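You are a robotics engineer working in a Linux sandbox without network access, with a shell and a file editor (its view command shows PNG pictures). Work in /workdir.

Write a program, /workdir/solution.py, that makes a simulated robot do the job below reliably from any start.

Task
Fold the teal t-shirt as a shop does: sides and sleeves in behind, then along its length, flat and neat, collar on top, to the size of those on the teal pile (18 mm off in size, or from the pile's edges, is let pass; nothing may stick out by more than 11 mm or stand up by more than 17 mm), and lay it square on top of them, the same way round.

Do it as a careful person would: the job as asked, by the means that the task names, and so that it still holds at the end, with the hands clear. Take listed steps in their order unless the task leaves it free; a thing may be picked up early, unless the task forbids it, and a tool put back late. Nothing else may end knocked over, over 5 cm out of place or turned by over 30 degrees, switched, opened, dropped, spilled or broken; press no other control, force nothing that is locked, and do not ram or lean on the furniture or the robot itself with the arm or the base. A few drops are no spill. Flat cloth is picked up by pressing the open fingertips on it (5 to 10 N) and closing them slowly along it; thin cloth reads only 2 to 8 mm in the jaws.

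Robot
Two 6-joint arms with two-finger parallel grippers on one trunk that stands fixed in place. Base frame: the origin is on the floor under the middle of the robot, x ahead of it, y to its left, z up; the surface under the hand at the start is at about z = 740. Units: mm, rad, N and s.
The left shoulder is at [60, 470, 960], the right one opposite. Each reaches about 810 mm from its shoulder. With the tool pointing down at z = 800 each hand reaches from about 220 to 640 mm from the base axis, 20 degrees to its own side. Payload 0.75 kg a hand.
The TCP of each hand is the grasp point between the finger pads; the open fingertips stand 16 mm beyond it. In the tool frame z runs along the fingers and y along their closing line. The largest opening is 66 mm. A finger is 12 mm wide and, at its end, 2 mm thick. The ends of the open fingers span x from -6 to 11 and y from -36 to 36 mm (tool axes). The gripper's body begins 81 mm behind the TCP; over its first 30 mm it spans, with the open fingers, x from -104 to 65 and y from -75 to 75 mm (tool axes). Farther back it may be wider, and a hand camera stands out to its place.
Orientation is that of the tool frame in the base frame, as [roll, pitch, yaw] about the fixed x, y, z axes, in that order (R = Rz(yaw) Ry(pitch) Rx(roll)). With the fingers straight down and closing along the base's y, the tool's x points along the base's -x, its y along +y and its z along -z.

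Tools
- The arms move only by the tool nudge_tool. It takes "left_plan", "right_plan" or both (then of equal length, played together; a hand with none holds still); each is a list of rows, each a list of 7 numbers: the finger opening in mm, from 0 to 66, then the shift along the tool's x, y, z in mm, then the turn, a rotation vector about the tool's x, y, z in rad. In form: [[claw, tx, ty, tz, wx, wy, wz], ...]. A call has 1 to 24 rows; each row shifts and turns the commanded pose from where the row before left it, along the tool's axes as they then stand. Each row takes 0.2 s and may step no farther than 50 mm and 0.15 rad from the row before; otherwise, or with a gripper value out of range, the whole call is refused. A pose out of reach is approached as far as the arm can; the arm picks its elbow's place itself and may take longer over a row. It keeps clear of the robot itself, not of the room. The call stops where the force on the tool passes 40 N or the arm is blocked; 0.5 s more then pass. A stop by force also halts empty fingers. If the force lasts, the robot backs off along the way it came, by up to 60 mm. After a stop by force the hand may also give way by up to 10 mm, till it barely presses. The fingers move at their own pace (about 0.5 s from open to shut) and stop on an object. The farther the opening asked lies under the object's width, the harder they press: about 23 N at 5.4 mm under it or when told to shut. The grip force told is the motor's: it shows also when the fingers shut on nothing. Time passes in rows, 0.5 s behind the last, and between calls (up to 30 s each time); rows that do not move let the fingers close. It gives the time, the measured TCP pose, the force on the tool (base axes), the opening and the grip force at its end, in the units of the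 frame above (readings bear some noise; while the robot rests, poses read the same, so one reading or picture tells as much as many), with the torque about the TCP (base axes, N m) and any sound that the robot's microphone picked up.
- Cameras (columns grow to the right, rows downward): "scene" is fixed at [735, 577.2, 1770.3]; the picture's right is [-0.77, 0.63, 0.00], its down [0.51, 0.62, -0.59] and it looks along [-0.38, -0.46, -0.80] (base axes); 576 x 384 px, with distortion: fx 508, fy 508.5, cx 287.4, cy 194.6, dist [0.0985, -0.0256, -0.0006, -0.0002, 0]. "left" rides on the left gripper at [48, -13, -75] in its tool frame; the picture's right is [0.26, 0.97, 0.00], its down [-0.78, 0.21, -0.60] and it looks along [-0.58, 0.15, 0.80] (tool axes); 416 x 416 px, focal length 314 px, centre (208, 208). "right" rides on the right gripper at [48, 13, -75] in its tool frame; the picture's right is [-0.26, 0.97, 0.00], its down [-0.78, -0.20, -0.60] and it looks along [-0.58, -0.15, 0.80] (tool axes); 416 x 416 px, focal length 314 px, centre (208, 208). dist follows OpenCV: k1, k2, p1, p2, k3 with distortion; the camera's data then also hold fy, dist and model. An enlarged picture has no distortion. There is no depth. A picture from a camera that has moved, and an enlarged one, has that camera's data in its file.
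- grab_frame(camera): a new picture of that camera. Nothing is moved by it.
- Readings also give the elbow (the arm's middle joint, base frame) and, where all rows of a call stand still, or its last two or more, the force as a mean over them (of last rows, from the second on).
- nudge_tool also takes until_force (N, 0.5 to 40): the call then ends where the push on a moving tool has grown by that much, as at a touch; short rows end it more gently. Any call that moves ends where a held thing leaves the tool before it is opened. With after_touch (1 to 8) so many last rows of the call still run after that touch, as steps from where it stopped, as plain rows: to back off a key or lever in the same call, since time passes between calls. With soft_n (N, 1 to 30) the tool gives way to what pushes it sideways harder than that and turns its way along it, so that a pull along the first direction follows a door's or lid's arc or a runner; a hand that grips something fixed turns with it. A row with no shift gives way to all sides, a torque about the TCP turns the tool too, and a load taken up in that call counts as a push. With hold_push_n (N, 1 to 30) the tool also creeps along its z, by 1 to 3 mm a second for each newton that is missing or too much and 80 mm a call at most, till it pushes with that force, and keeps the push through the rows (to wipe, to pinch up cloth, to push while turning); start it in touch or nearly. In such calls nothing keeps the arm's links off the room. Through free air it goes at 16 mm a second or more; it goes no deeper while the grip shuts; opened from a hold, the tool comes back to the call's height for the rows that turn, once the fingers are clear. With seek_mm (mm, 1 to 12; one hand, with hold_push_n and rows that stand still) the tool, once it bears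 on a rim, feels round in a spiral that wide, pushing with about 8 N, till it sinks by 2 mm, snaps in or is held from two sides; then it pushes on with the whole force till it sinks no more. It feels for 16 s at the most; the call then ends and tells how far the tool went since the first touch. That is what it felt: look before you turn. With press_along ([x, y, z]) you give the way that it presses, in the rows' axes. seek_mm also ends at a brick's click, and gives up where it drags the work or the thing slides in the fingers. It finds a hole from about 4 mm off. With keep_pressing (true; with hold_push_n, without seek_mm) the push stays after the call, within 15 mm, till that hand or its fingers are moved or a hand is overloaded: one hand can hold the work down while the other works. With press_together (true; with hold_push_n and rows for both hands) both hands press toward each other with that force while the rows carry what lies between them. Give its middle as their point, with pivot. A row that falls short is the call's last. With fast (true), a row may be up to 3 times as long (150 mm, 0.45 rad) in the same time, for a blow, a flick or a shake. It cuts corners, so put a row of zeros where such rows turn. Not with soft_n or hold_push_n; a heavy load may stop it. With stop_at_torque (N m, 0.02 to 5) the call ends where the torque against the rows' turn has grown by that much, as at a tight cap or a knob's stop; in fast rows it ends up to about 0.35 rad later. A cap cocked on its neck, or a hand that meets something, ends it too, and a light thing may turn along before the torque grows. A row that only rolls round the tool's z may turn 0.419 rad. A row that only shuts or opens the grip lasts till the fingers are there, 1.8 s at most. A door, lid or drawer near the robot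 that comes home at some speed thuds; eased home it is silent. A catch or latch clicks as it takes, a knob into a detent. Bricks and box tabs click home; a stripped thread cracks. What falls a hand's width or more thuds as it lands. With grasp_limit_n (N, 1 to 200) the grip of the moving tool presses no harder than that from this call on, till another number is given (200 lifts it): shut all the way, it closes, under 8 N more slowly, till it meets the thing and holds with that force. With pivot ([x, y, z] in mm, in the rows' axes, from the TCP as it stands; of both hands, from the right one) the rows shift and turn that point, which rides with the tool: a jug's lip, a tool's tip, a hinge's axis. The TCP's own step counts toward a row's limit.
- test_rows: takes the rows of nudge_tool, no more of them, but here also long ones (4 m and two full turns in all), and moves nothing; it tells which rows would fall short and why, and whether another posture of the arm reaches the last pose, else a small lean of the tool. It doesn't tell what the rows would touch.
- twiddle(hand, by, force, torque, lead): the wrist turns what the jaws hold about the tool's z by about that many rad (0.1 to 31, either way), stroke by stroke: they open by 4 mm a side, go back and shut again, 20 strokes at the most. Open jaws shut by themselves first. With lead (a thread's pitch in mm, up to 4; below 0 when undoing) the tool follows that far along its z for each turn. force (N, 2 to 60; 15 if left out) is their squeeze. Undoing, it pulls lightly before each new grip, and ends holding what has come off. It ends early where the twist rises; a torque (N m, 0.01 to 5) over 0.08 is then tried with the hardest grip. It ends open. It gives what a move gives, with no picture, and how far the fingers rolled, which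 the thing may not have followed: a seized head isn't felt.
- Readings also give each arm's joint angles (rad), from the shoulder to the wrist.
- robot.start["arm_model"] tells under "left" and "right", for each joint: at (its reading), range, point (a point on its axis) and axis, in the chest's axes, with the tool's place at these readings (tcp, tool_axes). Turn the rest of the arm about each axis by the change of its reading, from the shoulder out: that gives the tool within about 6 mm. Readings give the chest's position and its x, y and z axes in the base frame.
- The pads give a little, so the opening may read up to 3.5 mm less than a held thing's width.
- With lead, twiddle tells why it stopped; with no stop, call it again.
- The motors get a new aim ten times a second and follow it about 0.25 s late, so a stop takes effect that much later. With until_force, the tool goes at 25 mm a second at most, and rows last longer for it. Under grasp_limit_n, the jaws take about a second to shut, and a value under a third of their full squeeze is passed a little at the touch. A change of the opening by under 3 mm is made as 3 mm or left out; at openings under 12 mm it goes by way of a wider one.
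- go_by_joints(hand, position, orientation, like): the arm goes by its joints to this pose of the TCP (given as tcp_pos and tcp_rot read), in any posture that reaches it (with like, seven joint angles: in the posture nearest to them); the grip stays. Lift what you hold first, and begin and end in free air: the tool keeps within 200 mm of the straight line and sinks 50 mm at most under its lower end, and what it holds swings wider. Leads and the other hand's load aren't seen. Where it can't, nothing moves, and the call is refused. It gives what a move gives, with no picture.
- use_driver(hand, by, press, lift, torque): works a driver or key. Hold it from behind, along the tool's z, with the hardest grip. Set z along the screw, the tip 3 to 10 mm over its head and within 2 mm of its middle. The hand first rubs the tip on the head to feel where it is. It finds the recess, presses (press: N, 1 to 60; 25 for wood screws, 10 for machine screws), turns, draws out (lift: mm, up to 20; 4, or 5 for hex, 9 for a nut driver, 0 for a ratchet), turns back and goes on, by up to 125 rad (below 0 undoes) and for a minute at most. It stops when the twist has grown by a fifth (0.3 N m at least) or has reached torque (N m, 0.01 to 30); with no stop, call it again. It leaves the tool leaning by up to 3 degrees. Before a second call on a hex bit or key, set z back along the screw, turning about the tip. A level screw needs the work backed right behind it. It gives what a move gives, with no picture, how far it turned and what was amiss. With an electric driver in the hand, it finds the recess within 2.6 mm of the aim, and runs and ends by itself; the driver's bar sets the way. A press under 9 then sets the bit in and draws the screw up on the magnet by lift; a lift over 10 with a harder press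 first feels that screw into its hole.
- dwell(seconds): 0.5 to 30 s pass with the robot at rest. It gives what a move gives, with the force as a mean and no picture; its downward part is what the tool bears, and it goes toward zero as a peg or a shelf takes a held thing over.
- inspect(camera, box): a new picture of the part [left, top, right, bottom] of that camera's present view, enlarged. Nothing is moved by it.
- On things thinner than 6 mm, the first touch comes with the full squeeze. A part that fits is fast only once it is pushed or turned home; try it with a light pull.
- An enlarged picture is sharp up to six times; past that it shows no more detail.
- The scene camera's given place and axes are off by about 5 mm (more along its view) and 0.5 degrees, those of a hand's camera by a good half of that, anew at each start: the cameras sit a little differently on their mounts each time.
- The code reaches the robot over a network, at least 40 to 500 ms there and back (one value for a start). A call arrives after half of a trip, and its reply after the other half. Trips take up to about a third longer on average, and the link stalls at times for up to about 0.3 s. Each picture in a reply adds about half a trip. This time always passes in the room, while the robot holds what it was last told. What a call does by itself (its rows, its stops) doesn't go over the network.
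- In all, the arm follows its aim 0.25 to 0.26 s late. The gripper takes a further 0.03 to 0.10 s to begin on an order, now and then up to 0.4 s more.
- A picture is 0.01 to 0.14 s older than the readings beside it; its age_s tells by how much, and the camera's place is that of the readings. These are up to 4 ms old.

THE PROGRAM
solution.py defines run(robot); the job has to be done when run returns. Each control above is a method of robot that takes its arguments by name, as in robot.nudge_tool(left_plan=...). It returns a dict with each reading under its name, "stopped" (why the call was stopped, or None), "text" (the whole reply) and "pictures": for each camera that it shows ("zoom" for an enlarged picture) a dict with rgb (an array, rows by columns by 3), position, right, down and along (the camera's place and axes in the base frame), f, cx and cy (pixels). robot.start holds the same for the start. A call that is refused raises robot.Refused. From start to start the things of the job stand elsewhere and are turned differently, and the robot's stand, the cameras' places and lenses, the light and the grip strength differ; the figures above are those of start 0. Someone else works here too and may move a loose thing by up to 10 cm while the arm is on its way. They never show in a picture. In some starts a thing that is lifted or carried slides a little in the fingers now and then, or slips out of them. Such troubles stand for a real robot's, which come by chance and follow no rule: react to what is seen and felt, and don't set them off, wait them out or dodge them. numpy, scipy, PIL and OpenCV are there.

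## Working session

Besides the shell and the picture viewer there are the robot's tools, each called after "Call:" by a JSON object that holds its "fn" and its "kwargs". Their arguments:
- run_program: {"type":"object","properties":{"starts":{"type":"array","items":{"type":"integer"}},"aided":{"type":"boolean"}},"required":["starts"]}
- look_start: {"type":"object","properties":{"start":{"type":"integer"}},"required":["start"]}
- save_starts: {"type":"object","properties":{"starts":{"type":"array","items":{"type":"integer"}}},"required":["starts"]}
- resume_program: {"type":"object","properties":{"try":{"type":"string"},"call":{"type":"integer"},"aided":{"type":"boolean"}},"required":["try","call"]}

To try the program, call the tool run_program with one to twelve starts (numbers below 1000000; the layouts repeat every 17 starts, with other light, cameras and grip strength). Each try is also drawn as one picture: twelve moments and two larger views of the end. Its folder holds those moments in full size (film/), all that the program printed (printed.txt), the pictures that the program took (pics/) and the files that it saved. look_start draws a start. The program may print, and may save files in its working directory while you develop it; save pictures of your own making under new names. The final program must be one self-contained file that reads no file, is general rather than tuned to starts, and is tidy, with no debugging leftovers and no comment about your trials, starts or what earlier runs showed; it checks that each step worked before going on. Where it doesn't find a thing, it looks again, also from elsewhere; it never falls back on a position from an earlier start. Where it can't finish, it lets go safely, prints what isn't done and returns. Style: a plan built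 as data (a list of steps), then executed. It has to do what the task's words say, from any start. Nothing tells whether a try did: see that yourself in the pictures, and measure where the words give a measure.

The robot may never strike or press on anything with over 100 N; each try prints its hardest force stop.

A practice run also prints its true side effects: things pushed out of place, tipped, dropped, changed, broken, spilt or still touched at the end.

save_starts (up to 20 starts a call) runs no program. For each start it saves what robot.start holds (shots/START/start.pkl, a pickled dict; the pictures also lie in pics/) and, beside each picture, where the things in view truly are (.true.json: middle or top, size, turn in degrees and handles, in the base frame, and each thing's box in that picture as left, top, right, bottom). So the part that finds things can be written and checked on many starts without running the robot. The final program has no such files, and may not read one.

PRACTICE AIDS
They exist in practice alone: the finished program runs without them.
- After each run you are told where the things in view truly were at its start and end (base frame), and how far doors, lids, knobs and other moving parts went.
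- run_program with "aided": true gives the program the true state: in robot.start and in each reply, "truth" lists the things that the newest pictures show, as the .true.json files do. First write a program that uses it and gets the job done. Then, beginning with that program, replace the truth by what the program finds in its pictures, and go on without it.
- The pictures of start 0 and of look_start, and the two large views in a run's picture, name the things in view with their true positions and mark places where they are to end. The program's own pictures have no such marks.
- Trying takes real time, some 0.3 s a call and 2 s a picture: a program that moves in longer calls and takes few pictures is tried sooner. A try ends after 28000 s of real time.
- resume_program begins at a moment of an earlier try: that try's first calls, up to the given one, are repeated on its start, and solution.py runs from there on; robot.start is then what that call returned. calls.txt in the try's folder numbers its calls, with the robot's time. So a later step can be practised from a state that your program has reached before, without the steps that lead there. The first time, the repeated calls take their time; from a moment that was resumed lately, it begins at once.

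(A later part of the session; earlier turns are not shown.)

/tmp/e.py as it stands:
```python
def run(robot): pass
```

```bash
cd /workdir; cat m3.sh; cat mk.sh; wc -l d3/*.py; cat d3/e.py
```

```text
#!/bin/bash
cd /workdir; ./mk.sh d3/a.py d3/b.py d3/dev.py d3/v.py d3/c.py d3/d.py d3/e.py
#!/bin/bash
cd /workdir; cat "$@" > solution.py; python3 -m py_compile solution.py && date
   211 d3/a.py
   246 d3/b.py
   254 d3/b024.py
   196 d3/c.py
   112 d3/d.py
    66 d3/dev.py
   511 d3/e.py
   413 d3/e022.py
   455 d3/e023.py
   521 d3/e024.py
  1205 d3/sol018.py
  1227 d3/sol019.py
  1279 d3/sol023.py
  1374 d3/sol024.py
    16 d3/v.py
    12 d3/x.py
  8098 total
# ---------------------------------------------------------------- the steps

OVERVIEW = [((340, 215, 1260), (340, 100), 1.57), ((450, 215, 1230), (610, 100), 1.57)]
SURVEY = [((300, 250, 1250), (450, 200), -2.4), ((330, 300, 1150), (480, 250), 0), ((450, 250, 1050), (500, 300), 0),
          ((330, 520, 1200), (480, 560), 0), ((400, 500, 1250), (450, 520), 1.7), ((330, 330, 1250), (480, 200), 1.57)] + OVERVIEW
STRIP_EDGE, STRIP_TURN, STRIP_WIDTHS = np.array([278., 112.]), 0.145, np.array([186., 180.])
FAR_LEFT = (0.45, 1)


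class Job:
    """What the steps share: the arms, the pile's place and where it belongs, and the shirt as last seen."""

    def __init__(self, robot):
        self.arms = Arms(robot)
        self.pile = self.home = self.shirt = self.rims = None
        self.first_grip, self.by_corner = ('left', (0, 1)), True
        self.fetched = self.on_pile = False

    def sweep(self, stations, middle=0.):
        """Views from the left hand's stations and their mirror images for the right hand."""
        views = []
        for (x, y, z), (to_x, to_y), down in stations:
            views += self.arms.look(**{h: looking(h, [x, middle + s * y, z], [to_x, middle + s * to_y], s * down)
                                       for h, s in SIDE.items()})
        return views

    def find_shirt(self, views, height=0.):
        pieces = Map(views, height).pieces(footprint(self.pile, 18))
        expect(pieces, 'the shirt is not in sight')
        self.shirt = pieces[0]
        return self.shirt

    def overview(self, middle=0., height=0., name='o'):
        order = -1 if self.arms.where('left')[0] > 430 else 1
        views = self.sweep(OVERVIEW[::order], middle)
        record(self, views, name, middle)  # DEV
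        return self.find_shirt(views, height)

    def on_rim(self, q):
        tips = fingertips(q)[:2] + np.outer((-18, 0, 18), axes(q)[:2, 1])
        return self.rims[tuple(np.clip((tips - CORNER) / CELL + 0.5, 0, np.subtract(MAP_SHAPE, 1)).astype(int).T)].any()

    def pinch_near(self, hand, xy, inward, yaws, most_turn=0.5, **options):
        """A pinch at xy, or as little farther inward as reach and the card's rim call for; None if there is none."""
        poses = [pinch_pose(hand, xy + depth * inward, yaws, most_turn, **options) for depth in range(0, 43, 6)]
        q = min((q for q in poses if q is not None), key=self.on_rim, default=None)  # DEV
        log('TAKE', hand, xy.round(), None if q is None else (q.round(2), self.on_rim(q), [k for k, p in enumerate(poses) if p is q]))  # DEV
        return min((q for q in poses if q is not None), key=self.on_rim, default=None)

    def pinch_of_tip(self, hand, toward, depth):
        tip, out = self.shirt.tip(toward)
        yaws = sorted((angle_of(out), angle_of(-out)), key=lambda yaw: abs(wrap(yaw - azimuth(hand, tip))))
        return self.pinch_near(hand, tip - depth * out, -out, yaws, 1.3)

    def find_pile(self, near, turned=0.):
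        """Looks down on the pile, again if it is not where it was expected; it may have turned less than meant."""
        for _ in range(3):
            views = self.arms.look(right=looking_down('right', near[:2]))
            pieces = Map(views, PILE_TOP + (11 if self.on_pile else -5)).pieces(least=15000)
            expect(pieces, 'the pile is not in sight')
            turns = near[2] + np.arange(min(-turned, 0) - 0.3, max(-turned, 0) + 0.3, 0.025)
            self.pile, fit = fit_pile(np.any([piece.mask for piece in pieces], 0), near, turns, 7 * self.on_pile)
            record_pile(self, views, fit)  # DEV
            if np.linalg.norm((self.pile - near)[:2]) < 45:
                break
            near, turned = self.pile, 0.
        expect(fit > 0.3, 'the pile is not in sight')
        return views

    def slide_pile(self, goal, weights, fence):
        for count in range(6):
            off = off_goal(self.pile, goal, weights)[0]
            if off < 15 + 2 * count:
                break
            push, cost = next_push(self.pile, goal, weights, fence)
            log('PUSH', self.pile.round(2), goal.round(2), round(off), 'cost', round(cost), push.places[-1, 0].round(2))  # DEV
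            if off < 30 and cost > 1.5 * off - 8:
                break
            push_pile(self.arms, push)
            self.find_pile(push.places[-1, 0], push.places[-1, 0, 2] - self.pile[2])
        return off_goal(self.pile, goal, weights)[0]


def survey(job):
    """Calibrates the arms on the table's marks, and finds the pile and the shirt."""
    views = []
    for middle in (0., -120., 120.):
        views += job.sweep(SURVEY if not views else SURVEY[3:], middle)
        agreeing = [job.arms.calibration.fit(views, reach) for reach in (70, 16)][-1]
        log(agreeing)  # DEV
        for piece in Map(views, PILE_TOP - 5).pieces():
            emblem = piece.emblem()
            if emblem is not None:
                place, size = piece.box(angle_of(piece.middle - emblem))
                log('PIECE', place.round(2), size.round(), round(piece.area / size.prod(), 2))  # DEV
                if np.abs(size / 2 - PILE_HALF).max() < 22 and piece.area > 0.8 * size.prod():
                    job.pile = place
        if job.pile is not None and min(agreeing.values()) >= 40:
            break
    expect(job.pile is not None, 'the teal pile is not in sight')
    job.rims = Map(views).rims()
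    im = draw(views); im[(job.rims & ~shrunk(job.rims, 2))[::-1, ::-1]] = (255, 0, 0); cv2.imwrite('m0.png', im[..., ::-1])  # DEV
    job.find_shirt(views[-6:])


def take_tip(job, hand, toward, viewpoint, depth=20., seen=False):
    """Pinches the shirt where it reaches farthest that way, looking anew before each further try."""
    for extra in (0, 8, 16, 40):
        if extra or not seen:
            job.find_shirt(job.arms.look(**{hand: viewpoint}))
        q = job.pinch_of_tip(hand, toward, depth + extra)
        if q is not None:
            job.arms.pinch(44., 7., **{hand: q})
            if job.arms.holds(hand, 1.5):
                return
            job.arms.release([hand], OPEN)
    raise Trouble('the fingers did not get a corner of the shirt')


def take_corner(job):
    """A hand takes the shirt by an outer point."""
    grips = [job.first_grip] + [(h, (x, s * y)) for h, s in SIDE.items() for x, y in ((0, 1), (-1, 1), (-1, 0))]
    hand, toward = next((grip for grip in grips if job.pinch_of_tip(*grip, 20.) is not None), (None, None))
    expect(hand, 'the shirt lies out of reach')
    job.by_corner &= (hand, toward) == job.first_grip
    job.first_grip = 'left', FAR_LEFT
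    s, tip = SIDE[hand], job.shirt.tip(toward)[0]
    viewpoint = looking(hand, [max(tip[0] - 60, 270), tip[1] + s * 50, 1020], tip)
    job.arms.move(**{hand: viewpoint, OTHER[hand]: looking(OTHER[hand], [380, -s * 330, 1100], [420, -s * 100])})
    take_tip(job, hand, toward, viewpoint)


def take_diagonal(job):
    """Hung by one point and trailed aside, the shirt ends in its farthest corner, which the other hand takes.

    The hands take turns until the shirt has trailed at its full length from such a corner.
    """
    arms, by_corner = job.arms, job.by_corner
    holder, job.by_corner = max(HANDS, key=arms.held), False
    for _ in range(5):
        free, s = OTHER[holder], SIDE[holder]
        if arms.gap[free] == 0:
            arms.release([free], OPEN, rise=40)
        arms.carry(**{holder: [arms.aim(holder, 150) + shift([-20, -s * 40]), aloft(holder, [350, -s * 50, 1200]),
                               aloft(holder, [320, -s * 110, 1355])],
                      free: [looking(free, [380, -s * 380, 1100], [420, -s * 150])] * 3})
        viewpoint = looking(free, [360, -s * 130, 1080], [380, -s * 30])
        trail = ((320, -110, 1300), (340, 60, 1235), (380, 220, 1110), (400, 390, 960))
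        arms.carry(**{holder: [aloft(holder, [x, s * y, z]) for x, y, z in trail],
                      free: [arms.aim(free)] * 2 + [looking(free, [380, -s * 250, 1080], [400, -s * 60]), viewpoint]})
        take_tip(job, free, (0, -s), viewpoint, 24.)
        holder, full_length = free, s * fingertips(arms.where(free))[1] < 40
        log('TRAIL', free, fingertips(arms.where(free)).round(), full_length, by_corner)  # DEV
        if full_length and by_corner:
            break
        by_corner = full_length
    arms.carry(**{holder: arms.aim(holder, 150), OTHER[holder]: aloft(OTHER[holder], [380, -SIDE[holder] * 350, 1080])})


def take_sleeves(job):
    """Laid out by its diagonal, the shirt trails its free sleeve near the hand that has the hem, which changes over."""
    arms, middle = job.arms, 115.
    stations = ((330, 1190), (280, 1160), (290, 1110), (420, 1040), (590, 870))
    arms.carry(**{h: [aloft(h, [x, middle + s * 245, z]) for x, z in stations] for h, s in SIDE.items()})
    for hand in ('right', 'left'):
        s = SIDE[hand]
        viewpoint = looking(hand, [350, middle + s * 225, 1130], [380, middle + s * 105])
        arms.move(gaps={hand: OPEN}, **{hand: [arms.aim(hand), arms.aim(hand), arms.aim(hand, 100) + shift([-30, 0]), viewpoint]})
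        x, y = job.find_shirt([arms.view(hand)]).tip((-1, 0))[0]
        record(job, KEPT_VIEWS[-1:], 'm2')  # DEV
        log('M2', hand, x, y)  # DEV
        expect(x < 460, 'no sleeve trails from the shirt')
        if hand == 'left' or y < middle + 10:
            take_tip(job, hand, (-1, s * 0.36), viewpoint, seen=True)
            break
        take_tip(job, hand, (0.7, -1), looking(hand, [500, -180, 1080], [530, -80]), 24.)
    other = OTHER[hand]
    arms.carry(**{hand: arms.aim(hand, 230) + shift([0, -80 if hand == 'right' else 0]),
                  other: aloft(other, [500, 280 if other == 'left' else -210, 1020], -0.9 * SIDE[other])})


def side_by_side(middle, half, height, turned=0., inward=0.3):
    line = way(np.pi / 2 + turned)
    return {h: fingers_at(h, np.array(middle) + s * half * line, height, turned - s * np.pi / 2, -s * inward * line)
            for h, s in SIDE.items()}


def lay_by_sleeves(job):
    """Lays the shirt down away from the robot, so that its hem lies flat in front."""
    y = np.clip(job.pile[1] + 415, 0, 40)
    stations = ((380, 205, 470), (250, 225, 460))
    job.arms.carry(**path(*[side_by_side((x, y), half, height) for x, half, height in stations]))
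    fault(job, 'sleeves')  # DEV
    job.arms.carry(**path(*[side_by_side((x, y), 225, height) for x, height in ((250, 400), (400, 290), (560, 120), (625, 25))]))
    job.arms.release(HANDS, 44.)
    shirt = job.overview(name='m4')
    width = np.linalg.norm(shirt.tip((-1, 1))[0] - shirt.tip((-1, -1))[0])
    log('M4', round(width), shirt.area, shirt.tip((-1, 1))[0], shirt.tip((-1, -1))[0])  # DEV
    expect(290 < width < 385 and shirt.area > 103000, 'the hem does not lie spread')


def lay_by_hem(job):
    """Hangs the shirt by the corners of its hem and lays it down toward the robot, flat with the collar away."""
    arms = job.arms
    corners = {h: job.shirt.tip((-1, s))[0] for h, s in SIDE.items()}
    line = unit(corners['left'] - corners['right'])
    up = -across(line)
    poses = {h: job.pinch_near(h, corners[h] + 17 * up - 14 * s * line, up, [angle_of(-s * line)]) for h, s in SIDE.items()}
    arms.grasp(34., poses, dict.fromkeys(HANDS, 6 * up))
    half = Pair(arms).span / 2 + 4
    rising = (((340, 0), half - 4, 170), ((480, 0), half, 380), ((620, -4), half, 485), ((722, -8), half, 475, -0.06))
    arms.carry(rest=2, **path(*[side_by_side(*station) for station in rising]))
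    fault(job, 'hem')  # DEV
    sinking = ((665, 425), (570, 360), (470, 280), (380, 180), (308, 82), (281, 32))
    arms.carry(**path(*[side_by_side((x, 56 - 0.088 * x), half, height, -0.085) for x, height in sinking]))
    arms.move(25, **side_by_side((270, 32), half, 6, -0.085, 0.15))
    arms.release(HANDS, 46., (-14, 0))
    shirt = job.overview(15., name='m5')
    hem, along = body_of(shirt)
    widths = np.diff(shirt.edges(hem, along, np.arange(40, 250, 30)), axis=0)[0]
    length, emblem = shirt.span(hem, along)[1], shirt.emblem()
    log('M5', hem.round(), along.round(3), widths.round(), round(length), None if emblem is None else spin(emblem - hem, -angle_of(along)).round())  # DEV
    expect(np.abs(widths - 348).max() < 32 and 435 < length < 505, 'the shirt does not lie flat')
    if V['faults'][:1] == [('face', None)]: V['faults'].pop(0); emblem = None  # DEV
    if emblem is None:
        job.first_grip = 'left', (-1, -1)
    expect(emblem is not None, 'the shirt lies face down')
    expect(np.abs(spin(emblem - hem, -angle_of(along)) - [length - 168, 0]).max() < 25, 'the shirt does not lie straight')


def body_of(shirt):
    """The middle of the spread shirt's hem, and the way from there to its collar."""
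    middle, along = shirt.axis(shirt.middle, way(-0.08), np.arange(-170, 1, 10))
    return middle + along * shirt.span(middle, along, 120)[0], along


def tuck_first_side(job):
    """Hangs the shirt by the line of the first fold, turns it across and lays it down over that side and sleeve."""
    arms, width = job.arms, 40.
    hem, along = body_of(job.shirt)
    right = -across(along)
    at_hem, at_collar = hem + np.outer(STRIP_WIDTHS / 2 - (2, 5), right)
    ends = job.shirt.span(at_hem, along, 6)[0] + 18, job.shirt.span(at_collar, along, 6)[1] - 21
    poses = {'left': job.pinch_near('left', at_hem + along * ends[0], along, [angle_of(along)]),
             'right': job.pinch_near('right', at_collar + along * ends[1], -along, [angle_of(along)])}
    arms.grasp(width, poses, {'left': 6 * along, 'right': -6 * along})
    pair, out, heading = Pair(arms), way(STRIP_TURN), np.pi / 2 + STRIP_TURN
    end = STRIP_EDGE + out * (width / 2 + 5)
    arms.carry(rest=3, **path(pair(pair.middle + [3, 10], pair.heading, 70, keep=1),
                              pair(pair.middle + [5, 45], pair.heading - 0.3, 180, keep=0.5),
                              pair((480, 25), heading + 0.65, 300), pair((575, 110), heading + 0.2, 378),
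                              pair(end + 338 * out, heading, 366, slack=-3)))

    def laying(ahead, height):
        return pair(end + ahead * out, heading, height, min(0.35, ahead / 300), (0, -0.4 * (ahead < 200)), slack=-3)

    arms.carry(38, **path(*[laying(*p) for p in ((310, 305), (250, 238), (195, 168), (160, 125), (95, 70), (50, 35))]))
    arms.move(25, **path(laying(14, 16), laying(0, 10)))
    arms.settle(**laying(0, 10))
    arms.release(HANDS, width + 4, -16 * out)
    job.first_grip = 'left', (1, -0.6)
    shirt = job.overview(STRIP_EDGE[1], 3., name='f0')
    edge, along = near_edge_of(shirt)
    far, near = shirt.edges(edge, along, np.arange(-180, 201, 20))
    emblem = shirt.emblem()
    log('F0', edge.round(), along.round(3), near.round(), (near - far)[-9:].round(), shirt.span(edge, along).round(), None if emblem is None else spin(emblem - edge, -angle_of(along)).round())  # DEV
    fault(job, 'f0')  # DEV
    expect(emblem is not None and np.abs(near).max() < 20 and np.abs(far[-8:] + 268).max() < 40, 'the first side is not tucked in well')


def near_edge_of(shirt):
    return shirt.axis(STRIP_EDGE + 100 * way(STRIP_TURN), way(np.pi / 2 + STRIP_TURN), np.arange(-170, 171, 10), (0, 1))


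def tuck_second_side(job):
    """Lifts the line of the second fold until that side and sleeve hang, and lays it back over them."""
    arms, width = job.arms, 40.
    edge, along = near_edge_of(job.shirt)
    out = -across(along)
    at_hem, at_collar = edge + np.outer(STRIP_WIDTHS - 4, out)
    ends = job.shirt.span(at_hem, along, 6)[1] - 18, job.shirt.span(at_collar, along, 6)[0] + 21
    poses = {'left': job.pinch_near('left', at_hem + along * ends[0], -along, [angle_of(-along)]),
             'right': job.pinch_near('right', at_collar + along * ends[1], along, [angle_of(along)])}
    arms.grasp(width, poses, {'left': -6 * along, 'right': 6 * along})
    pair = Pair(arms)
    end = pair.middle - out * ((pair.middle - (at_hem + at_collar) / 2) @ out)

    def over(back, height):
        return pair(end - back * out, pair.heading, height, keep=1., slack=-3)

    arms.carry(35, rest=2, **path(over(18, 42), over(53, 95), over(99, 136), over(130, 147)))
    arms.carry(28, **path(*[over(back, height) for back, height in ((126, 115), (88, 67), (47, 34), (13, 16), (0, 10))]))
    arms.settle(**over(0, 10))
    arms.release(HANDS, width + 4, 24 * out)
    shirt = job.overview(STRIP_EDGE[1], 6., name='f1')
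    collar, along = strip_of(shirt, along)
    widths = np.diff(shirt.edges(collar, along, np.arange(50, 451, 25)), axis=0)[0]
    emblem = shirt.emblem()
    log('F1', collar.round(), along.round(3), widths.round(), shirt.span(collar, along).round(), None if emblem is None else spin(emblem - collar, -angle_of(along)).round())  # DEV
    fault(job, 'f1')  # DEV
    expect(emblem is not None and 150 < widths.min() and widths.max() < 250, 'the second side is not tucked in well')


def strip_of(shirt, along):
    """The middle of the strip's collar end, and the way from there along the strip."""
    half = np.diff(shirt.span(shirt.middle, along))[0] / 2 - 45
    middle, along = shirt.axis(shirt.middle, along, np.linspace(-half, half, 30))
    return middle + along * shirt.span(middle, along)[0], along


def fetch_pile(job):
    """Slides the pile up to the strip's collar, where both hands reach it."""
    collar, along = strip_of(job.shirt, way(np.pi / 2 + STRIP_TURN))
    job.arms.move(left=parked('left'), right=job.arms.aim('right'))
    job.find_pile(job.pile)
    job.home, job.fetched = job.pile if job.home is None else job.home, True
    beside, line = collar - along * (PILE_HALF[1] + 7), across(along)
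    goal = np.append(beside + line * (388 - beside[0]) / line[0], 0.22)
    off = job.slide_pile(goal, np.array([0.9, 0.9, 75]), (collar, along))
    log('FETCHED', job.pile.round(2), goal.round(2), round(off))  # DEV
    expect(off < 40, 'the pile did not come near enough')
    log('TOUCH', (footprint(job.pile, 0) & job.shirt.mask).sum())  # DEV


def fold_onto_pile(job):
    """Hangs the strip by the line of its cross fold and lays it on the pile with the collar on top."""
    arms, width, place, chest, half = job.arms, 58., job.pile, 248., 50.
    width, half = V['width'], V['half']  # DEV
    collar, along = strip_of(job.shirt, way(np.pi / 2 + STRIP_TURN))
    line = -across(along)
    right, left = job.shirt.edges(collar, along, chest + np.arange(-40, 1, 10)).mean(1)
    crease = collar + along * chest - line * (right + left) / 2
    poses = {'left': job.pinch_near('left', crease + half * line, -line, [angle_of(-line) + 0.1], height=4., least_lean=0.5),
             'right': job.pinch_near('right', crease - half * line - 3.5 * along, line, [angle_of(line)], height=4., least_lean=0.76)}
    expect(all(q is not None for q in poses.values()), 'the strip lies out of reach')
    arms.move(gaps=dict.fromkeys(HANDS, width), **{h: poses[h] + shift(s * 40 * line, 150) for h, s in SIDE.items()})
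    arms.grasp(width, poses, {h: s * 3 * line for h, s in SIDE.items()}, 12., 4.6)
    pair, forward = Pair(arms), way(place[2])
    skew, length = wrap(pair.heading - angle_of(line)), (pair.middle - collar) @ along
    heading = place[2] + np.pi / 2 + 0.04 + 0.3 * skew
    end = place[:2] - forward * (length / 2 - 25) + across(forward) * ((pair.middle - crease) @ line + 3)
    log('FOLD', 'skew', round(skew, 3), 'length', round(length), 'end', end.round())  # DEV

    def both(middle, heading, height, forward=0., slack=1.):
        """The right hand leans inward as far as the left one has to."""
        reached = -pair(middle, heading, height, forward, (0.5, 0.5), slack=slack)['left'][3:5] @ way(heading)
        return pair(middle, heading, height, forward, (0.5, max(reached, 0.76)), slack=slack)

    def over_pile(ahead, height, tilt=0., slack=1.):
        return both(end + forward * ahead, heading, PILE_TOP + height, tilt, slack)

    hang = next((d for d in range(236, 200, -4) if reaches('left', over_pile(d, 272)['left'])), 200)
    tilt = next((t for t in np.arange(0.35, -0.3, -0.05) if reaches('left', over_pile(-22, 15, t)['left'])), -0.3)
    log('HANG', hang)  # DEV
    log('TILT', round(tilt, 2))  # DEV
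    arms.carry(25, **pair(pair.middle, pair.heading, 70, keep=1., slack=6))
    arms.carry(35, **path(both(pair.middle, pair.heading, 170, slack=8), both(pair.middle, pair.heading, 260, slack=8),
                          both((pair.middle + end + forward * hang) / 2, (pair.heading + heading) / 2, PILE_TOP + 265, slack=8),
                          over_pile(hang, 252, slack=8)))
    arms.settle(**over_pile(hang, 252))
    lags = arms.lags(**over_pile(hang, 252))
    stations = [over_pile(hang * share, height, max(tilt, 0.35 * share))
                for share, height in ((0.89, 203), (0.64, 138), (0.36, 74), (0.16, 40))]
    job.on_pile = True
    arms.carry(30, **{h: [q + lags[h] * [1, 1, 0.5, 0, 0, 0] for q in qs] for h, qs in path(*stations).items()})
    for _ in range(2):
        arms.settle(**over_pile(0, 22, tilt))
    arms.release(HANDS, 44., -forward * 20)
    arms.move(**{h: [arms.aim(h, 40) + shift([30, s * 70]), aloft(h, [380, place[1] + s * 260, 1080])] for h, s in SIDE.items()})


def on_pile(place, along, aside):
    return place[:2] + spin(np.array([along, aside], float), place[2])


def pat_flat(job):
    """The open right fingertips pat the middle of the folded shirt flat."""
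    arms, place = job.arms, job.pile
    arms.move(left=parked('left'), right=looking_down('right', place[:2]))  # DEV
    record_packet(job, arms.look(right=looking_down('right', place[:2])), place, PILE_TOP, 'g1')  # DEV
    spots = ((-15, 44), (-15, -44), (20, -55), (20, 33), (50, 55), (50, -33))
    down = [fingers_at('right', on_pile(place, *spot), PILE_TOP + 1, place[2]) for spot in spots]
    try:
        arms.move(gaps={'right': 44.}, right=[down[0] + shift(rise=100), down[0] + shift(rise=60)], left=[parked('left')] * 2)
        arms.move(35, right=[q + shift(rise=rise) for q in down for rise in (60, 0, 66)])
    except Trouble as trouble:
        print('while patting:', trouble)
    arms.move(right=arms.aim('right', 80))


def check_packet(job):
    """Looks down on the folded shirt: it has to keep to the pile's outline, with its print on top and square."""
    place, forward = job.pile, way(job.pile[2])
    views = job.arms.look(right=looking_down('right', place[:2]))
    record_packet(job, views, place, PILE_TOP, 'g2')  # DEV
    pieces = Map(views, PILE_TOP + 12).pieces(~footprint(place, 70), 15000)
    expect(pieces, 'the folded shirt is not in sight')
    sides = pieces[0].edges(place[:2], forward, np.arange(-90, 91, 15)) * [[-1], [1]]
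    ends, emblem = pieces[0].span(place[:2], forward) * [-1, 1], pieces[0].emblem()
    log('CHECK', sides.max(1).round(), sides.sum(0).max().round(), ends.round(), None if emblem is None else spin(emblem - place[:2], -place[2]).round())  # DEV
    expect(sides.max() < 130 and sides.sum(0).max() < 240, 'the folded shirt is too wide for the pile')
    expect(np.abs(ends - PILE_HALF[0]).max() < 20, 'the folded shirt is too long for the pile')
    expect(emblem is not None and np.linalg.norm(emblem - on_pile(place, -36, 0)) < 25, 'the folded shirt does not lie square')


def return_pile(job):
    """Slides the pile back to where it stood."""
    if job.fetched:
        job.arms.move(left=parked('left'), right=job.arms.aim('right'))
        job.find_pile(job.pile)
        off = job.slide_pile(job.home, np.array([0.7, 0.7, 55]), (np.array([0., 60.]), way(np.pi / 2)))
        job.arms.move(**{h: parked(h) for h in HANDS})
        expect(off < 35, 'the pile is not back in its place')
        job.fetched = False


def free_hands(job):
    """Opens and lifts the hands, but for one that still has a good hold of the shirt."""
    arms = job.arms
    free = [h for h in HANDS if h != max(HANDS, key=arms.held) or not arms.holds(h, 1.5)]
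    lifted = {h: arms.aim(h, np.clip(950 - arms.aim(h)[2], 0, 120)) for h in free}
    arms.move(gaps=dict.fromkeys(free, OPEN), **{h: [arms.aim(h)] * 3 + [lifted[h], parked(h)] for h in free})


def put_down(job):
    """Lowers the shirt, if a hand has it, onto the middle of the table, its held point last, and lets go."""
    arms = job.arms
    holder = max(HANDS, key=arms.held)
    if arms.gap[holder] == 0:
        lowering = ((330, 0, 1300), (310, 40, 1340), (320, 40, 1130), (370, 40, 950), (450, 40, 830))
        arms.move(**{holder: [arms.aim(holder, np.clip(950 - arms.aim(holder)[2], 0, 120))] + [aloft(holder, p) for p in lowering]})
        arms.release([holder], OPEN)
        job.first_grip, job.on_pile = (holder, (1, 0)), False


def make_room(job):
    """If the pile has been moved, the shirt is put down so that the pile can go back."""
    if job.fetched:
        put_down(job)
        return_pile(job)


def take_again(job):
    """Takes the shirt wherever it has come to lie: off the pile by its shoulder, or off the table."""
    arms, place, views = job.arms, job.pile, []
    if job.on_pile:
        job.on_pile = False
        q = job.pinch_near('right', on_pile(place, 70, -60), -way(place[2]), [place[2]], height=PILE_TOP + 8)
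        arms.grasp(50., {'right': q}, {'right': -20 * way(place[2])})
        arms.carry(right=[arms.aim('right', 120), arms.aim('right', 330)])
    elif not any(arms.holds(h) for h in HANDS):
        for middle in (40., -200., 250.):
            views += job.sweep(OVERVIEW, middle)
            job.on_pile = not Map(views).pieces(footprint(place, 18), 15000)
            if not job.on_pile:
                break
        record(job, views, 'r', 40.)  # DEV
        expect(not job.on_pile, 'the shirt does not lie on the table')
        job.find_shirt(views)
        take_corner(job)


# ---------------------------------------------------------------- the plan

START = [('find the pile and the shirt', survey),
         ('take the shirt by a corner', take_corner)]
START_OVER = [('free the hands', free_hands),
              ('make room', make_room),
              ('take the shirt again', take_again)]
FOLD = [('take the opposite corner', take_diagonal),
        ('take both sleeves', take_sleeves),
        ('lay the shirt out by its sleeves', lay_by_sleeves),
        ('lay it flat by its hem', lay_by_hem),
        ('tuck in the first side and sleeve', tuck_first_side),
        ('tuck in the second side and sleeve', tuck_second_side),
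        ('slide the pile within reach', fetch_pile),
        ('fold the shirt along its length onto the pile', fold_onto_pile),
        ('pat the folded shirt flat', pat_flat),
        ('check the folded shirt', check_packet)]
FINISH = [('free the hands', free_hands),
          ('put down what is left in them', put_down),
          ('slide the pile back', return_pile)]
MOST_ATTEMPTS, LAST_START_S = 8, 480.


def carry_out(job, steps):
    """Runs steps in their order, and returns what went wrong in the first that fails."""
    for name, step in steps:
        if 'truth' in job.arms.robot.start and job.arms.reading['time_s'] > 385 and steps is not FINISH and step not in (pat_flat, check_packet): return 'cap'  # DEV
        log('STEP', name)  # DEV
        try:
            step(job)
        except Exception as trouble:
            log('TROUBLE', name, trouble, '' if isinstance(trouble, Trouble) else __import__('traceback').format_exc())  # DEV
            return f'{name} ({trouble})'


def run(robot):
    choose_variant(robot)  # DEV
    job = Job(robot)
    trouble = carry_out(job, START + FOLD)
    for _ in range(MOST_ATTEMPTS - 1):
        if 'truth' in robot.start and (job.on_pile or trouble == 'cap'): break  # DEV
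        if trouble and job.pile is not None and job.arms.reading['time_s'] < LAST_START_S:
            print('Starting over after:', trouble)
            trouble = carry_out(job, START_OVER + FOLD)
    if 'truth' in robot.start: return extra_tests(job, trouble)  # DEV
    untidy = carry_out(job, FINISH) and carry_out(job, FINISH)
    for undone in filter(None, (trouble, untidy)):
        print('Not done:', undone)
    finish(job)  # DEV
```

```bash
cd /workdir; cat d3/a.py d3/b.py
```

```text
"""Folds the teal t-shirt as a shop does and lays it on the teal pile.

The hands spread the shirt face up, tuck each side in behind, and fold the strip along its length as they lay it
on the pile. The pile lies beyond the left hand's reach, so the right hand slides it near and back again.
"""
import re

import numpy as np
import cv2
from scipy import ndimage, optimize
from scipy.spatial.transform import Rotation


class Trouble(Exception):
    """A step did not have its effect."""


def expect(condition, otherwise):
    if not condition:
        raise Trouble(otherwise)


# ---------------------------------------------------------------- the arms' geometry

HANDS = ('left', 'right')
SIDE = {'left': 1, 'right': -1}
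OTHER = {'left': 'right', 'right': 'left'}
UP = np.array([0., 0., 1.])
TABLE, TRUNK_FRONT, TRUNK_TOP = 740., 172., 830.
SHOULDER = {'left': np.array([60., 470., 960.]), 'right': np.array([60., -470., 960.])}
UPPER_ARM, FOREARM, WRIST, BEND = 305.85, 300., 199.7, 0.196
LIMITS = np.array([[-2.95, 2.95], [-1.7, 1.19], [0.57, 3.], [-2.3, 2.3], [0.22, 2.1], [-2.9, 2.9]])
FINGERTIP, OPEN = 16., 66.
GRIPPER_BODY = np.array([[x, s * y, z] for x, y, z in ((-104, 35, -81), (70, 35, -70), (20, 70, -81), (-20, 70, -81))
                         for s in (1, -1)], float)
CAMERA = {'left': (np.array([48., -13., -75.]), np.array([[.26, .97, 0.], [-.78, .21, -.6], [-.58, .15, .8]]).T),
          'right': (np.array([48., 13., -75.]), np.array([[-.26, .97, 0.], [-.78, -.2, -.6], [-.58, -.15, .8]]).T)}


def unit(v):
    v = np.asarray(v, float)
    return v / max(np.linalg.norm(v), 1e-9)


def way(angle):
    return np.array([np.cos(angle), np.sin(angle)])


def angle_of(v):
    return float(np.arctan2(v[1], v[0]))


def across(v):
    return np.array([-v[1], v[0]])


def wrap(angle):
    return (angle + np.pi) % (2 * np.pi) - np.pi


def spin(v, angle):
    c, s = np.cos(angle), np.sin(angle)
    return np.stack([v[..., 0] * c - v[..., 1] * s, v[..., 0] * s + v[..., 1] * c], -1)


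def turn(vector):
    return Rotation.from_rotvec(vector).as_matrix()


def at(xy, height):
    return np.array([xy[0], xy[1], TABLE + height])


def azimuth(hand, p):
    return angle_of(np.asarray(p[:2]) - SHOULDER[hand][:2])


def pose(p, lean=(0., 0.), yaw=0.):
    """A tool pose as six numbers: its place, the way its fingers lean from straight down, and its yaw."""
    return np.array([*p, *lean, yaw], float)


def shift(xy=(0., 0.), rise=0.):
    return pose([*xy, rise])


def axes(q):
    return turn([q[4], -q[3], 0.]) @ turn([0., 0., q[5]]) @ np.diag([-1., 1., -1.])


def fingertips(q):
    return q[:3] + FINGERTIP * axes(q)[:, 2]


def pose_of(hand, p, rot):
    z = rot[:, 2]
    lean = unit(z[:2]) * np.arccos(np.clip(-z[2], -1, 1))
    y = turn([lean[1], -lean[0], 0.]).T @ rot[:, 1]
    ahead = azimuth(hand, p - WRIST * z)
    return pose(p, lean, ahead + wrap(angle_of(y) - np.pi / 2 - ahead))


def joints(hand, q):
    """The arm's joint angles at a pose, or None beyond its reach."""
    rot = axes(q)
    w = q[:3] - rot[:, 2] * WRIST - SHOULDER[hand]
    d = np.linalg.norm(w)
    if not 60 < d < UPPER_ARM + FOREARM - 0.5:
        return None
    rise = np.arctan2(w[2], np.hypot(w[0], w[1]))
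    upper = rise + np.arccos((UPPER_ARM ** 2 + d * d - FOREARM ** 2) / (2 * UPPER_ARM * d))
    fore = rise - np.arccos((FOREARM ** 2 + d * d - UPPER_ARM ** 2) / (2 * FOREARM * d))
    m = (turn([0., 0., angle_of(w)]) @ turn([0., -fore, 0.])).T @ rot @ np.array([[0, 0, -1.], [0, 1, 0], [1, 0, 0]])
    wrist = np.arctan2(m[1, 0], -m[2, 0]), np.arccos(np.clip(m[0, 0], -1, 1)), np.arctan2(m[0, 1], m[0, 2])
    return np.array([angle_of(w), np.pi / 2 - upper - BEND, upper + BEND - fore, *wrist])


def tool_at(shoulder, j):
    """The TCP's place and axes at these joint angles; takes one posture or many."""
    base, upper, fore = j[..., 0], j[..., 1] + BEND, j[..., 1] + j[..., 2] - np.pi / 2
    out = UPPER_ARM * np.sin(upper) + FOREARM * np.cos(fore)
    wrist = np.stack([out * np.cos(base), out * np.sin(base), UPPER_ARM * np.cos(upper) - FOREARM * np.sin(fore)], -1)
    rot = (Rotation.from_euler('ZY', np.stack([base, fore], -1)) * Rotation.from_euler('XYX', j[..., 3:])).as_matrix()
    rot = rot @ np.array([[0, 0, 1.], [0, 1, 0], [-1, 0, 0]])
    return shoulder + wrist + WRIST * rot[..., 2], rot


def with_offsets(hand, q, offsets):
    """The pose that the tool has if the joints stand off by these angles."""
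    j = joints(hand, q)
    if j is None:
        return q
    moved = pose_of(hand, *tool_at(SHOULDER[hand], j + offsets))
    moved[5] = q[5] + wrap(moved[5] - q[5])
    return moved


def reaches(hand, q):
    """Whether the arm gets to a pose within its joints' ranges and with the gripper clear of the trunk."""
    j, body = joints(hand, q), q[:3] + GRIPPER_BODY @ axes(q).T
    room = np.hypot(np.maximum(body[:, 0] - TRUNK_FRONT, 0), np.maximum(body[:, 2] - TRUNK_TOP, 0)).min()
    return j is not None and (LIMITS[:, 0] < j).all() and (j < LIMITS[:, 1]).all() and room > 12


def leaning_out(hand, xy, posed):
    """The first pose that the arm reaches as the lean that is added to it grows outward, or else the nearest."""
    outward, tried = way(azimuth(hand, xy)), []
    for extra in np.arange(0., 2.2, 0.02):
        q = posed(extra * outward)
        j = joints(hand, q)
        if j is not None and j[1] < LIMITS[1, 1] and j[2] > LIMITS[2, 0] and j[4] < LIMITS[4, 1]:
            return q
        tried.append(q)
    return min(tried, key=lambda q: np.linalg.norm(q[:3] - WRIST * axes(q)[:, 2] - SHOULDER[hand]))


def within_reach(hand, q):
    return leaning_out(hand, q, lambda extra: pose(q[:3], q[3:5] + extra, q[5]))


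def tipped(xy, height, yaw, lean):
    """The pose with the fingertips at this place."""
    q = pose(at(xy, height), lean, yaw)
    return q - pose(FINGERTIP * axes(q)[:, 2])


def fingers_at(hand, xy, height, yaw, lean=(0., 0.)):
    """The pose with the fingertips at this place, leaning outward as far as the arm needs."""
    return leaning_out(hand, xy, lambda extra: tipped(xy, height, yaw, lean + extra))


def aloft(hand, p, yaw=None):
    """An easy pose for the hand at a place in free air."""
    ahead = azimuth(hand, p)
    return pose(p, 0.4 * way(ahead), ahead if yaw is None else yaw)


def parked(hand):
    return aloft(hand, [360, SIDE[hand] * 330, 1060])


def looking(hand, eye, target, down=None):
    """The pose that puts a hand's camera at eye, looking at a place on the table, the picture's bottom toward down."""
    eye = np.asarray(eye, float)
    along = unit(at(target, 0) - eye)
    down = np.append(way(SIDE[hand] * np.pi / 2 if down is None else down), 0.)
    down = unit(down - along * (down @ along))
    u, _, v = np.linalg.svd(CAMERA[hand][1])
    rot = np.column_stack([np.cross(down, along), down, along]) @ (u @ v).T
    return pose_of(hand, eye - rot @ CAMERA[hand][0], rot)


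def looking_down(hand, xy):
    """The pose with the camera straight over a place, which then shows between the fingers."""
    ahead = azimuth(hand, xy) - 0.25 * SIDE[hand]
    return looking(hand, [*xy, 1270.], xy + 135 * way(ahead), ahead + np.pi)


def pinch_pose(hand, xy, yaws, most_turn, height=0., least_lean=0.):
    """Level fingertips at xy, as near to one of the yaws and as upright as reach allows; None if there is no such pose."""
    ahead = azimuth(hand, xy)
    for off in (o for o in (0, .1, -.1, .2, -.2, .3, -.3, .45, -.45, .6, -.6, .9, -.9, 1.2, -1.2) if abs(o) <= most_turn):
        for tilt in np.arange(least_lean, 0.9, 0.05):
            for yaw in (ahead + wrap(y + off - ahead) for y in yaws):
                for lean in (tilt, -tilt) if tilt < 0.56 and not least_lean else (tilt,):
                    q = tipped(xy, height, yaw, lean * way(yaw))
                    if reaches(hand, q + shift(rise=40)) and reaches(hand, q + shift(rise=-12)):
                        return q
    return None


# ---------------------------------------------------------------- seeing

CELL = 2.
CORNER = np.array([100., -900.])
MAP_SHAPE = (420, 760)
FINGER_OUTLINES = ([(0, 95), (126, 92), (126, 156), (0, 382)], [(308, 141), (416, 204), (416, 416), (328, 416), (285, 190)])
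TABLE_TINT = np.array([0.35, -0.4])
EMBLEM_RADIUS = 42.


def place_of(cells):
    return CORNER + CELL * np.asarray(cells, float)


MAP = place_of(np.moveaxis(np.indices(MAP_SHAPE), 0, -1)).astype(np.float32)


def disc(radius):
    size = 2 * int(round(radius / CELL)) + 1
    return cv2.getStructuringElement(cv2.MORPH_ELLIPSE, (size, size))


def grown(mask, radius):
    return cv2.dilate(mask.astype(np.uint8), disc(radius)) > 0


def shrunk(mask, radius):
    return cv2.erode(mask.astype(np.uint8), disc(radius), borderValue=0) > 0


def blurred(image, sigma, mask=None):
    if mask is None:
        return cv2.GaussianBlur(image.astype(np.float32), (0, 0), sigma)
    return blurred(image * mask, sigma) / (blurred(mask, sigma) + 1e-4)


class View:
    """A picture of a hand's camera, with its colours as red and blue against green, and its light."""

    def __init__(self, hand, picture, q):
        self.hand, self.joints, self.read_tcp = hand, joints(hand, q), q[:3]
        self.eye = np.array(picture['position'], float)
        self.rot = np.column_stack([picture[k] for k in ('right', 'down', 'along')]).astype(float)
        self.mount = axes(q).T @ (self.eye - q[:3]), axes(q).T @ self.rot
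        self.focal, self.centre = float(picture['f']), np.array([picture['cx'], picture['cy']], float) - 0.5
        self.rgb = np.asarray(picture['rgb'])  # DEV
        clear = np.ones(picture['rgb'].shape[:2], np.uint8)
        for outline in FINGER_OUTLINES:
            cv2.fillPoly(clear, [np.array(outline, np.int32)], 0)
        self.clear = clear if hand == 'left' else clear[:, ::-1].copy()
        logs = np.log(blurred(np.asarray(picture['rgb']), 0.7) + 4)
        self.colours = np.dstack([logs[..., 0] - logs[..., 1], logs[..., 2] - logs[..., 1], logs[..., 1]])
        brown = (self.clear > 0) & (np.abs(self.colours[..., :2] - TABLE_TINT).max(2) < 0.17) & (logs[..., 1] > 3.9)
        if brown.mean() > 0.08:
            self.colours[..., :2] -= (np.median(self.colours[brown, :2], axis=0) - TABLE_TINT).astype(np.float32)

    def pixels(self, xy, height=0.):
        d = (xy - self.eye[:2]).astype(np.float32) @ self.rot[:2].astype(np.float32)
        d += ((TABLE + height - self.eye[2]) * self.rot[2]).astype(np.float32)
        return np.where(d[..., 2:] > 1, d[..., :2] / np.maximum(d[..., 2:], 1) * self.focal + self.centre, -9).astype(np.float32)

    def rays(self, xy):
        pixels = self.pixels(xy)
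        return np.column_stack([(pixels - self.centre) / self.focal, np.ones(len(pixels))])

    def from_above(self, height=0.):
        """Red, blue and light as maps of the plane at that height, and where the maps are filled."""
        pixels = self.pixels(MAP, height)
        colours = cv2.remap(self.colours, pixels, None, cv2.INTER_LINEAR, borderMode=cv2.BORDER_REPLICATE)
        steep = np.linalg.norm(MAP - self.eye[:2].astype(np.float32), axis=2) < 1.5 * (self.eye[2] - TABLE - height)
        return (*cv2.split(colours), (cv2.remap(self.clear, pixels, None, cv2.INTER_NEAREST) > 0) & steep)


def is_table(red, blue):
    return (np.abs(red - TABLE_TINT[0]) < 0.13) & (np.abs(blue - TABLE_TINT[1]) < 0.2)


def is_card(red, blue, light):
    return (red < -0.05) & (blue > -0.06) & (light > 4.2)


def is_teal(red, blue):
    return (red < 0.05) & (blue < -0.1 - 0.4 * np.maximum(red + 0.15, 0)) & (blue > -0.6)


def marks_of(view):
    """Scratches on the table and creases in flat card as a map, and the cells where they stand out."""
    red, blue, light, seen = view.from_above()
    fine = light - 3.2 - cv2.medianBlur(np.clip(light * 100 - 320, 0, 255).astype(np.uint8), 11).astype(np.float32) / 100
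    marks = np.zeros(MAP_SHAPE, np.float32)
    for flat, sign in ((is_table(red, blue), 1), (is_card(red, blue, light), -1)):
        flat = shrunk(grown(flat & seen, 4), 12)
        if flat.sum() > 500:
            relief = (fine - blurred(fine, 5, flat)) * sign
            marks += np.clip(relief / (1.48 * np.median(np.abs(relief[flat]))) - 1, 0, 7) * flat
    strength = cv2.cornerMinEigenVal(marks, 5)
    cells = np.argwhere((strength == cv2.dilate(strength, disc(14))) & (strength > 0.15))
    return marks, cells[np.argsort(-strength[tuple(cells.T)])[:50]], seen


def matches(a, b, reach, half=12):
    """Pairs of places on the maps of two views that show the same marks."""
    span, found = half + int(reach / CELL), []
    wide_a, wide_b = np.pad(a[0], span), np.pad(b[0], span)
    for i, j in a[1][b[2][tuple(a[1].T)]]:
        patch = wide_a[i + span - half:i + span + half + 1, j + span - half:j + span + half + 1]
        window = wide_b[i:i + 2 * span + 1, j:j + 2 * span + 1]
        energy = cv2.boxFilter(window ** 2, -1, patch.shape, normalize=False)[half:-half, half:-half]
        score = cv2.matchTemplate(window, patch, cv2.TM_CCORR) / np.sqrt((energy + 20) * ((patch ** 2).sum() + 20))
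        u, v = np.unravel_index(score.argmax(), score.shape)
        if score[u, v] > 0.5 and 0 < min(u, v) and max(u, v) < len(score) - 1:
            peak = [(s[0] - s[2]) / (2 * (s[0] - 2 * s[1] + s[2]) - 1e-9) for s in (score[u - 1:u + 2, v], score[u, v - 1:v + 2])]
            found.append([i, j, i + u + peak[0] + half - span, j + v + peak[1] + half - span])
    found = np.array(found, np.float32).reshape(-1, 2, 2)
    if len(found) >= 5:
        fit, good = cv2.estimateAffine2D(found[:, 0].copy(), found[:, 1].copy(), ransacReprojThreshold=2.2)
        if fit is not None and good.sum() >= 5 and np.abs(fit[:, :2] - np.eye(2)).max() < 0.25:
            return place_of(found[good[:, 0] > 0])
    return found[:0]


class Calibration:
    """Each arm's joint offsets and camera mount, found from marks that several views have in common."""
    SPREAD = np.array([*np.radians([1., .6, .6, 3., 2., 2., .3, .3, .3]), 2., 2., 2.])

    def __init__(self):
        self.values = np.zeros((2, 12))

    def offsets(self, hand):
        return (self.values[HANDS.index(hand)] * self.SPREAD)[:6]

    def cameras(self, views, values):
        own = values[[HANDS.index(v.hand) for v in views]] * self.SPREAD
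        tcp, rot = tool_at(np.array([SHOULDER[v.hand] for v in views]), np.array([v.joints for v in views]) + own[:, :6])
        eye = tcp + np.einsum('nij,nj->ni', rot, np.array([v.mount[0] for v in views]) + own[:, 9:])
        return tcp, eye, rot @ turn(own[:, 6:9]) @ np.array([v.mount[1] for v in views])

    def correct(self, views):
        for view, _, eye, rot in zip(views, *self.cameras(views, self.values)):
            view.eye, view.rot = eye, rot

    def fit(self, views, reach):
        """Refines the values and returns, for each hand, how many marks agree with them."""
        marks, owners, rays = [marks_of(v) for v in views], [], []
        for a in range(len(views)):
            for b in range(a):
                found = matches(marks[a], marks[b], reach)
                owners += [(a, b)] * len(found)
                rays += list(zip(views[a].rays(found[:, 0]), views[b].rays(found[:, 1])))
        if not owners:
            return dict.fromkeys(HANDS, 0)
        owners, rays, read = np.array(owners), np.array(rays), np.array([v.read_tcp for v in views])

        def misfit(values, loose):
            tcp, eye, rot = self.cameras(views, values.reshape(2, 12))
            ray, eye = np.einsum('nkij,nkj->nki', rot[owners], rays), eye[owners]
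            hit = eye[..., :2] + ray[..., :2] * (TABLE + 0.5 - eye[..., 2:]) / ray[..., 2:]
            gap = hit[:, 0] - hit[:, 1]
            gap = gap / np.sqrt(1 + np.linalg.norm(gap, axis=1, keepdims=True) / loose) / loose ** 0.5
            return np.concatenate([gap.ravel(), values, (tcp - read).ravel() / 15])

        for loose in (6., 1.):
            result = optimize.least_squares(misfit, self.values.ravel(), args=(loose,), loss='soft_l1', max_nfev=12)
            self.values = result.x.reshape(2, 12)
        self.correct(views)
        agree = np.linalg.norm(result.fun[:2 * len(owners)].reshape(-1, 2), axis=1) < 1.3
        log('  calib', len(owners), agree.sum(), np.degrees(self.offsets('left')).round(1), np.degrees(self.offsets('right')).round(1))  # DEV
        return {h: int(np.isin(owners[agree], [k for k, v in enumerate(views) if v.hand == h]).any(1).sum()) for h in HANDS}


class Map:
    """What several views show of the plane at one height, each place taken from the steepest view."""

    def __init__(self, views, height=0.):
        self.red, self.blue, self.light, weights = (np.zeros(MAP_SHAPE, np.float32) for _ in range(4))
        for view in views:
            *layers, seen = view.from_above(height)
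            off = np.linalg.norm(MAP - view.eye[:2].astype(np.float32), axis=2)
            weight = seen / (off + 0.35 * (view.eye[2] - TABLE))
            better = weight > weights
            for ours, new in zip((self.red, self.blue, self.light, weights), (*layers, weight)):
                ours[better] = new[better]
        teal = grown(shrunk((weights > 0) & is_teal(self.red, self.blue) & (self.light < 5.45), 4), 4)
        self.cloth = ndimage.binary_fill_holes(shrunk(grown(teal, 6), 6))

    def rims(self):
        """A band along the edges of flat card, which a pinch would catch with the cloth."""
        card, table = is_card(self.red, self.blue, self.light), is_table(self.red, self.blue)
        return grown(shrunk(card, 6), 24) & grown(shrunk(table, 4), 22)

    def pieces(self, without=False, least=4000.):
        """The separate pieces of teal cloth, the largest first."""
        count, labels, stats, _ = cv2.connectedComponentsWithStats((self.cloth & ~np.asarray(without)).astype(np.uint8))
        order = sorted(range(1, count), key=lambda k: -stats[k, 4])
        masks = [labels == k for k in order if stats[k, 4] * CELL ** 2 > least]
        return [Shape(mask, self.red) for mask in masks if np.median(self.red[mask]) < -0.12]


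class Shape:
    """A piece of cloth as the map shows it."""

    def __init__(self, mask, red):
        self.mask, self.points = mask, MAP[mask].astype(float)
        self.ink = shrunk(mask, 6) & (red > np.median(red[mask]) + 0.11)
        self.middle, self.area = self.points.mean(0), mask.sum() * CELL ** 2
        contours = cv2.findContours(mask.astype(np.uint8), cv2.RETR_EXTERNAL, cv2.CHAIN_APPROX_NONE)[0]
        self.outline = place_of(max(contours, key=len)[:, 0, ::-1])

    def tip(self, toward):
        """Where the cloth reaches farthest that way, and the way that it points there."""
        reach = self.outline @ unit(toward)
        tip = self.outline[reach > reach.max() - 3].mean(0)
        tip = self.outline[np.linalg.norm(self.outline - tip, axis=1).argmin()]
        return tip, unit(tip - self.points[np.linalg.norm(self.points - tip, axis=1) < 45].mean(0))

    def span(self, origin, along, breadth=1e4):
        """From where to where the cloth lies on a line, or in a band round it."""
        offsets = self.points - origin
        lengths = (offsets @ along)[np.abs(offsets @ across(along)) < breadth]
        expect(len(lengths) > 20, 'the cloth does not lie where it was laid')
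        return np.percentile(lengths, [0.2, 99.8])

    def edges(self, origin, along, stations):
        """How far the right and the left edge lie to the left of a line, at these lengths along it."""
        return np.array([self.span(origin + along * length, across(along), 4) for length in stations]).T

    def axis(self, origin, along, stations, weights=(0.5, 0.5)):
        """The line that runs with the edges: half way between them, or with other weights nearer to one."""
        for _ in range(3):
            slope, offset = np.polyfit(stations, np.array(weights) @ self.edges(origin, along, stations), 1)
            origin, along = origin + across(along) * offset, way(angle_of(along) + np.arctan(slope))
        return origin, along

    def box(self, near_angle):
        """The least box round the cloth: its place and turn, and its size."""
        middle, size, degrees = cv2.minAreaRect(self.outline.astype(np.float32))
        quarters = np.round((near_angle - np.radians(degrees)) / (np.pi / 2))
        return np.array([*middle, np.radians(degrees) + quarters * np.pi / 2]), np.array(size[::-1] if quarters % 2 else size)

    def emblem(self):
        """The middle of the round print on the chest, or None if it does not show."""
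        stamp = disc(EMBLEM_RADIUS).astype(np.float32)
        share = cv2.filter2D(self.ink.astype(np.float32), -1, stamp / stamp.sum())
        return MAP[share > share.max() - 0.04].mean(0).astype(float) if share.max() > 0.55 else None
```

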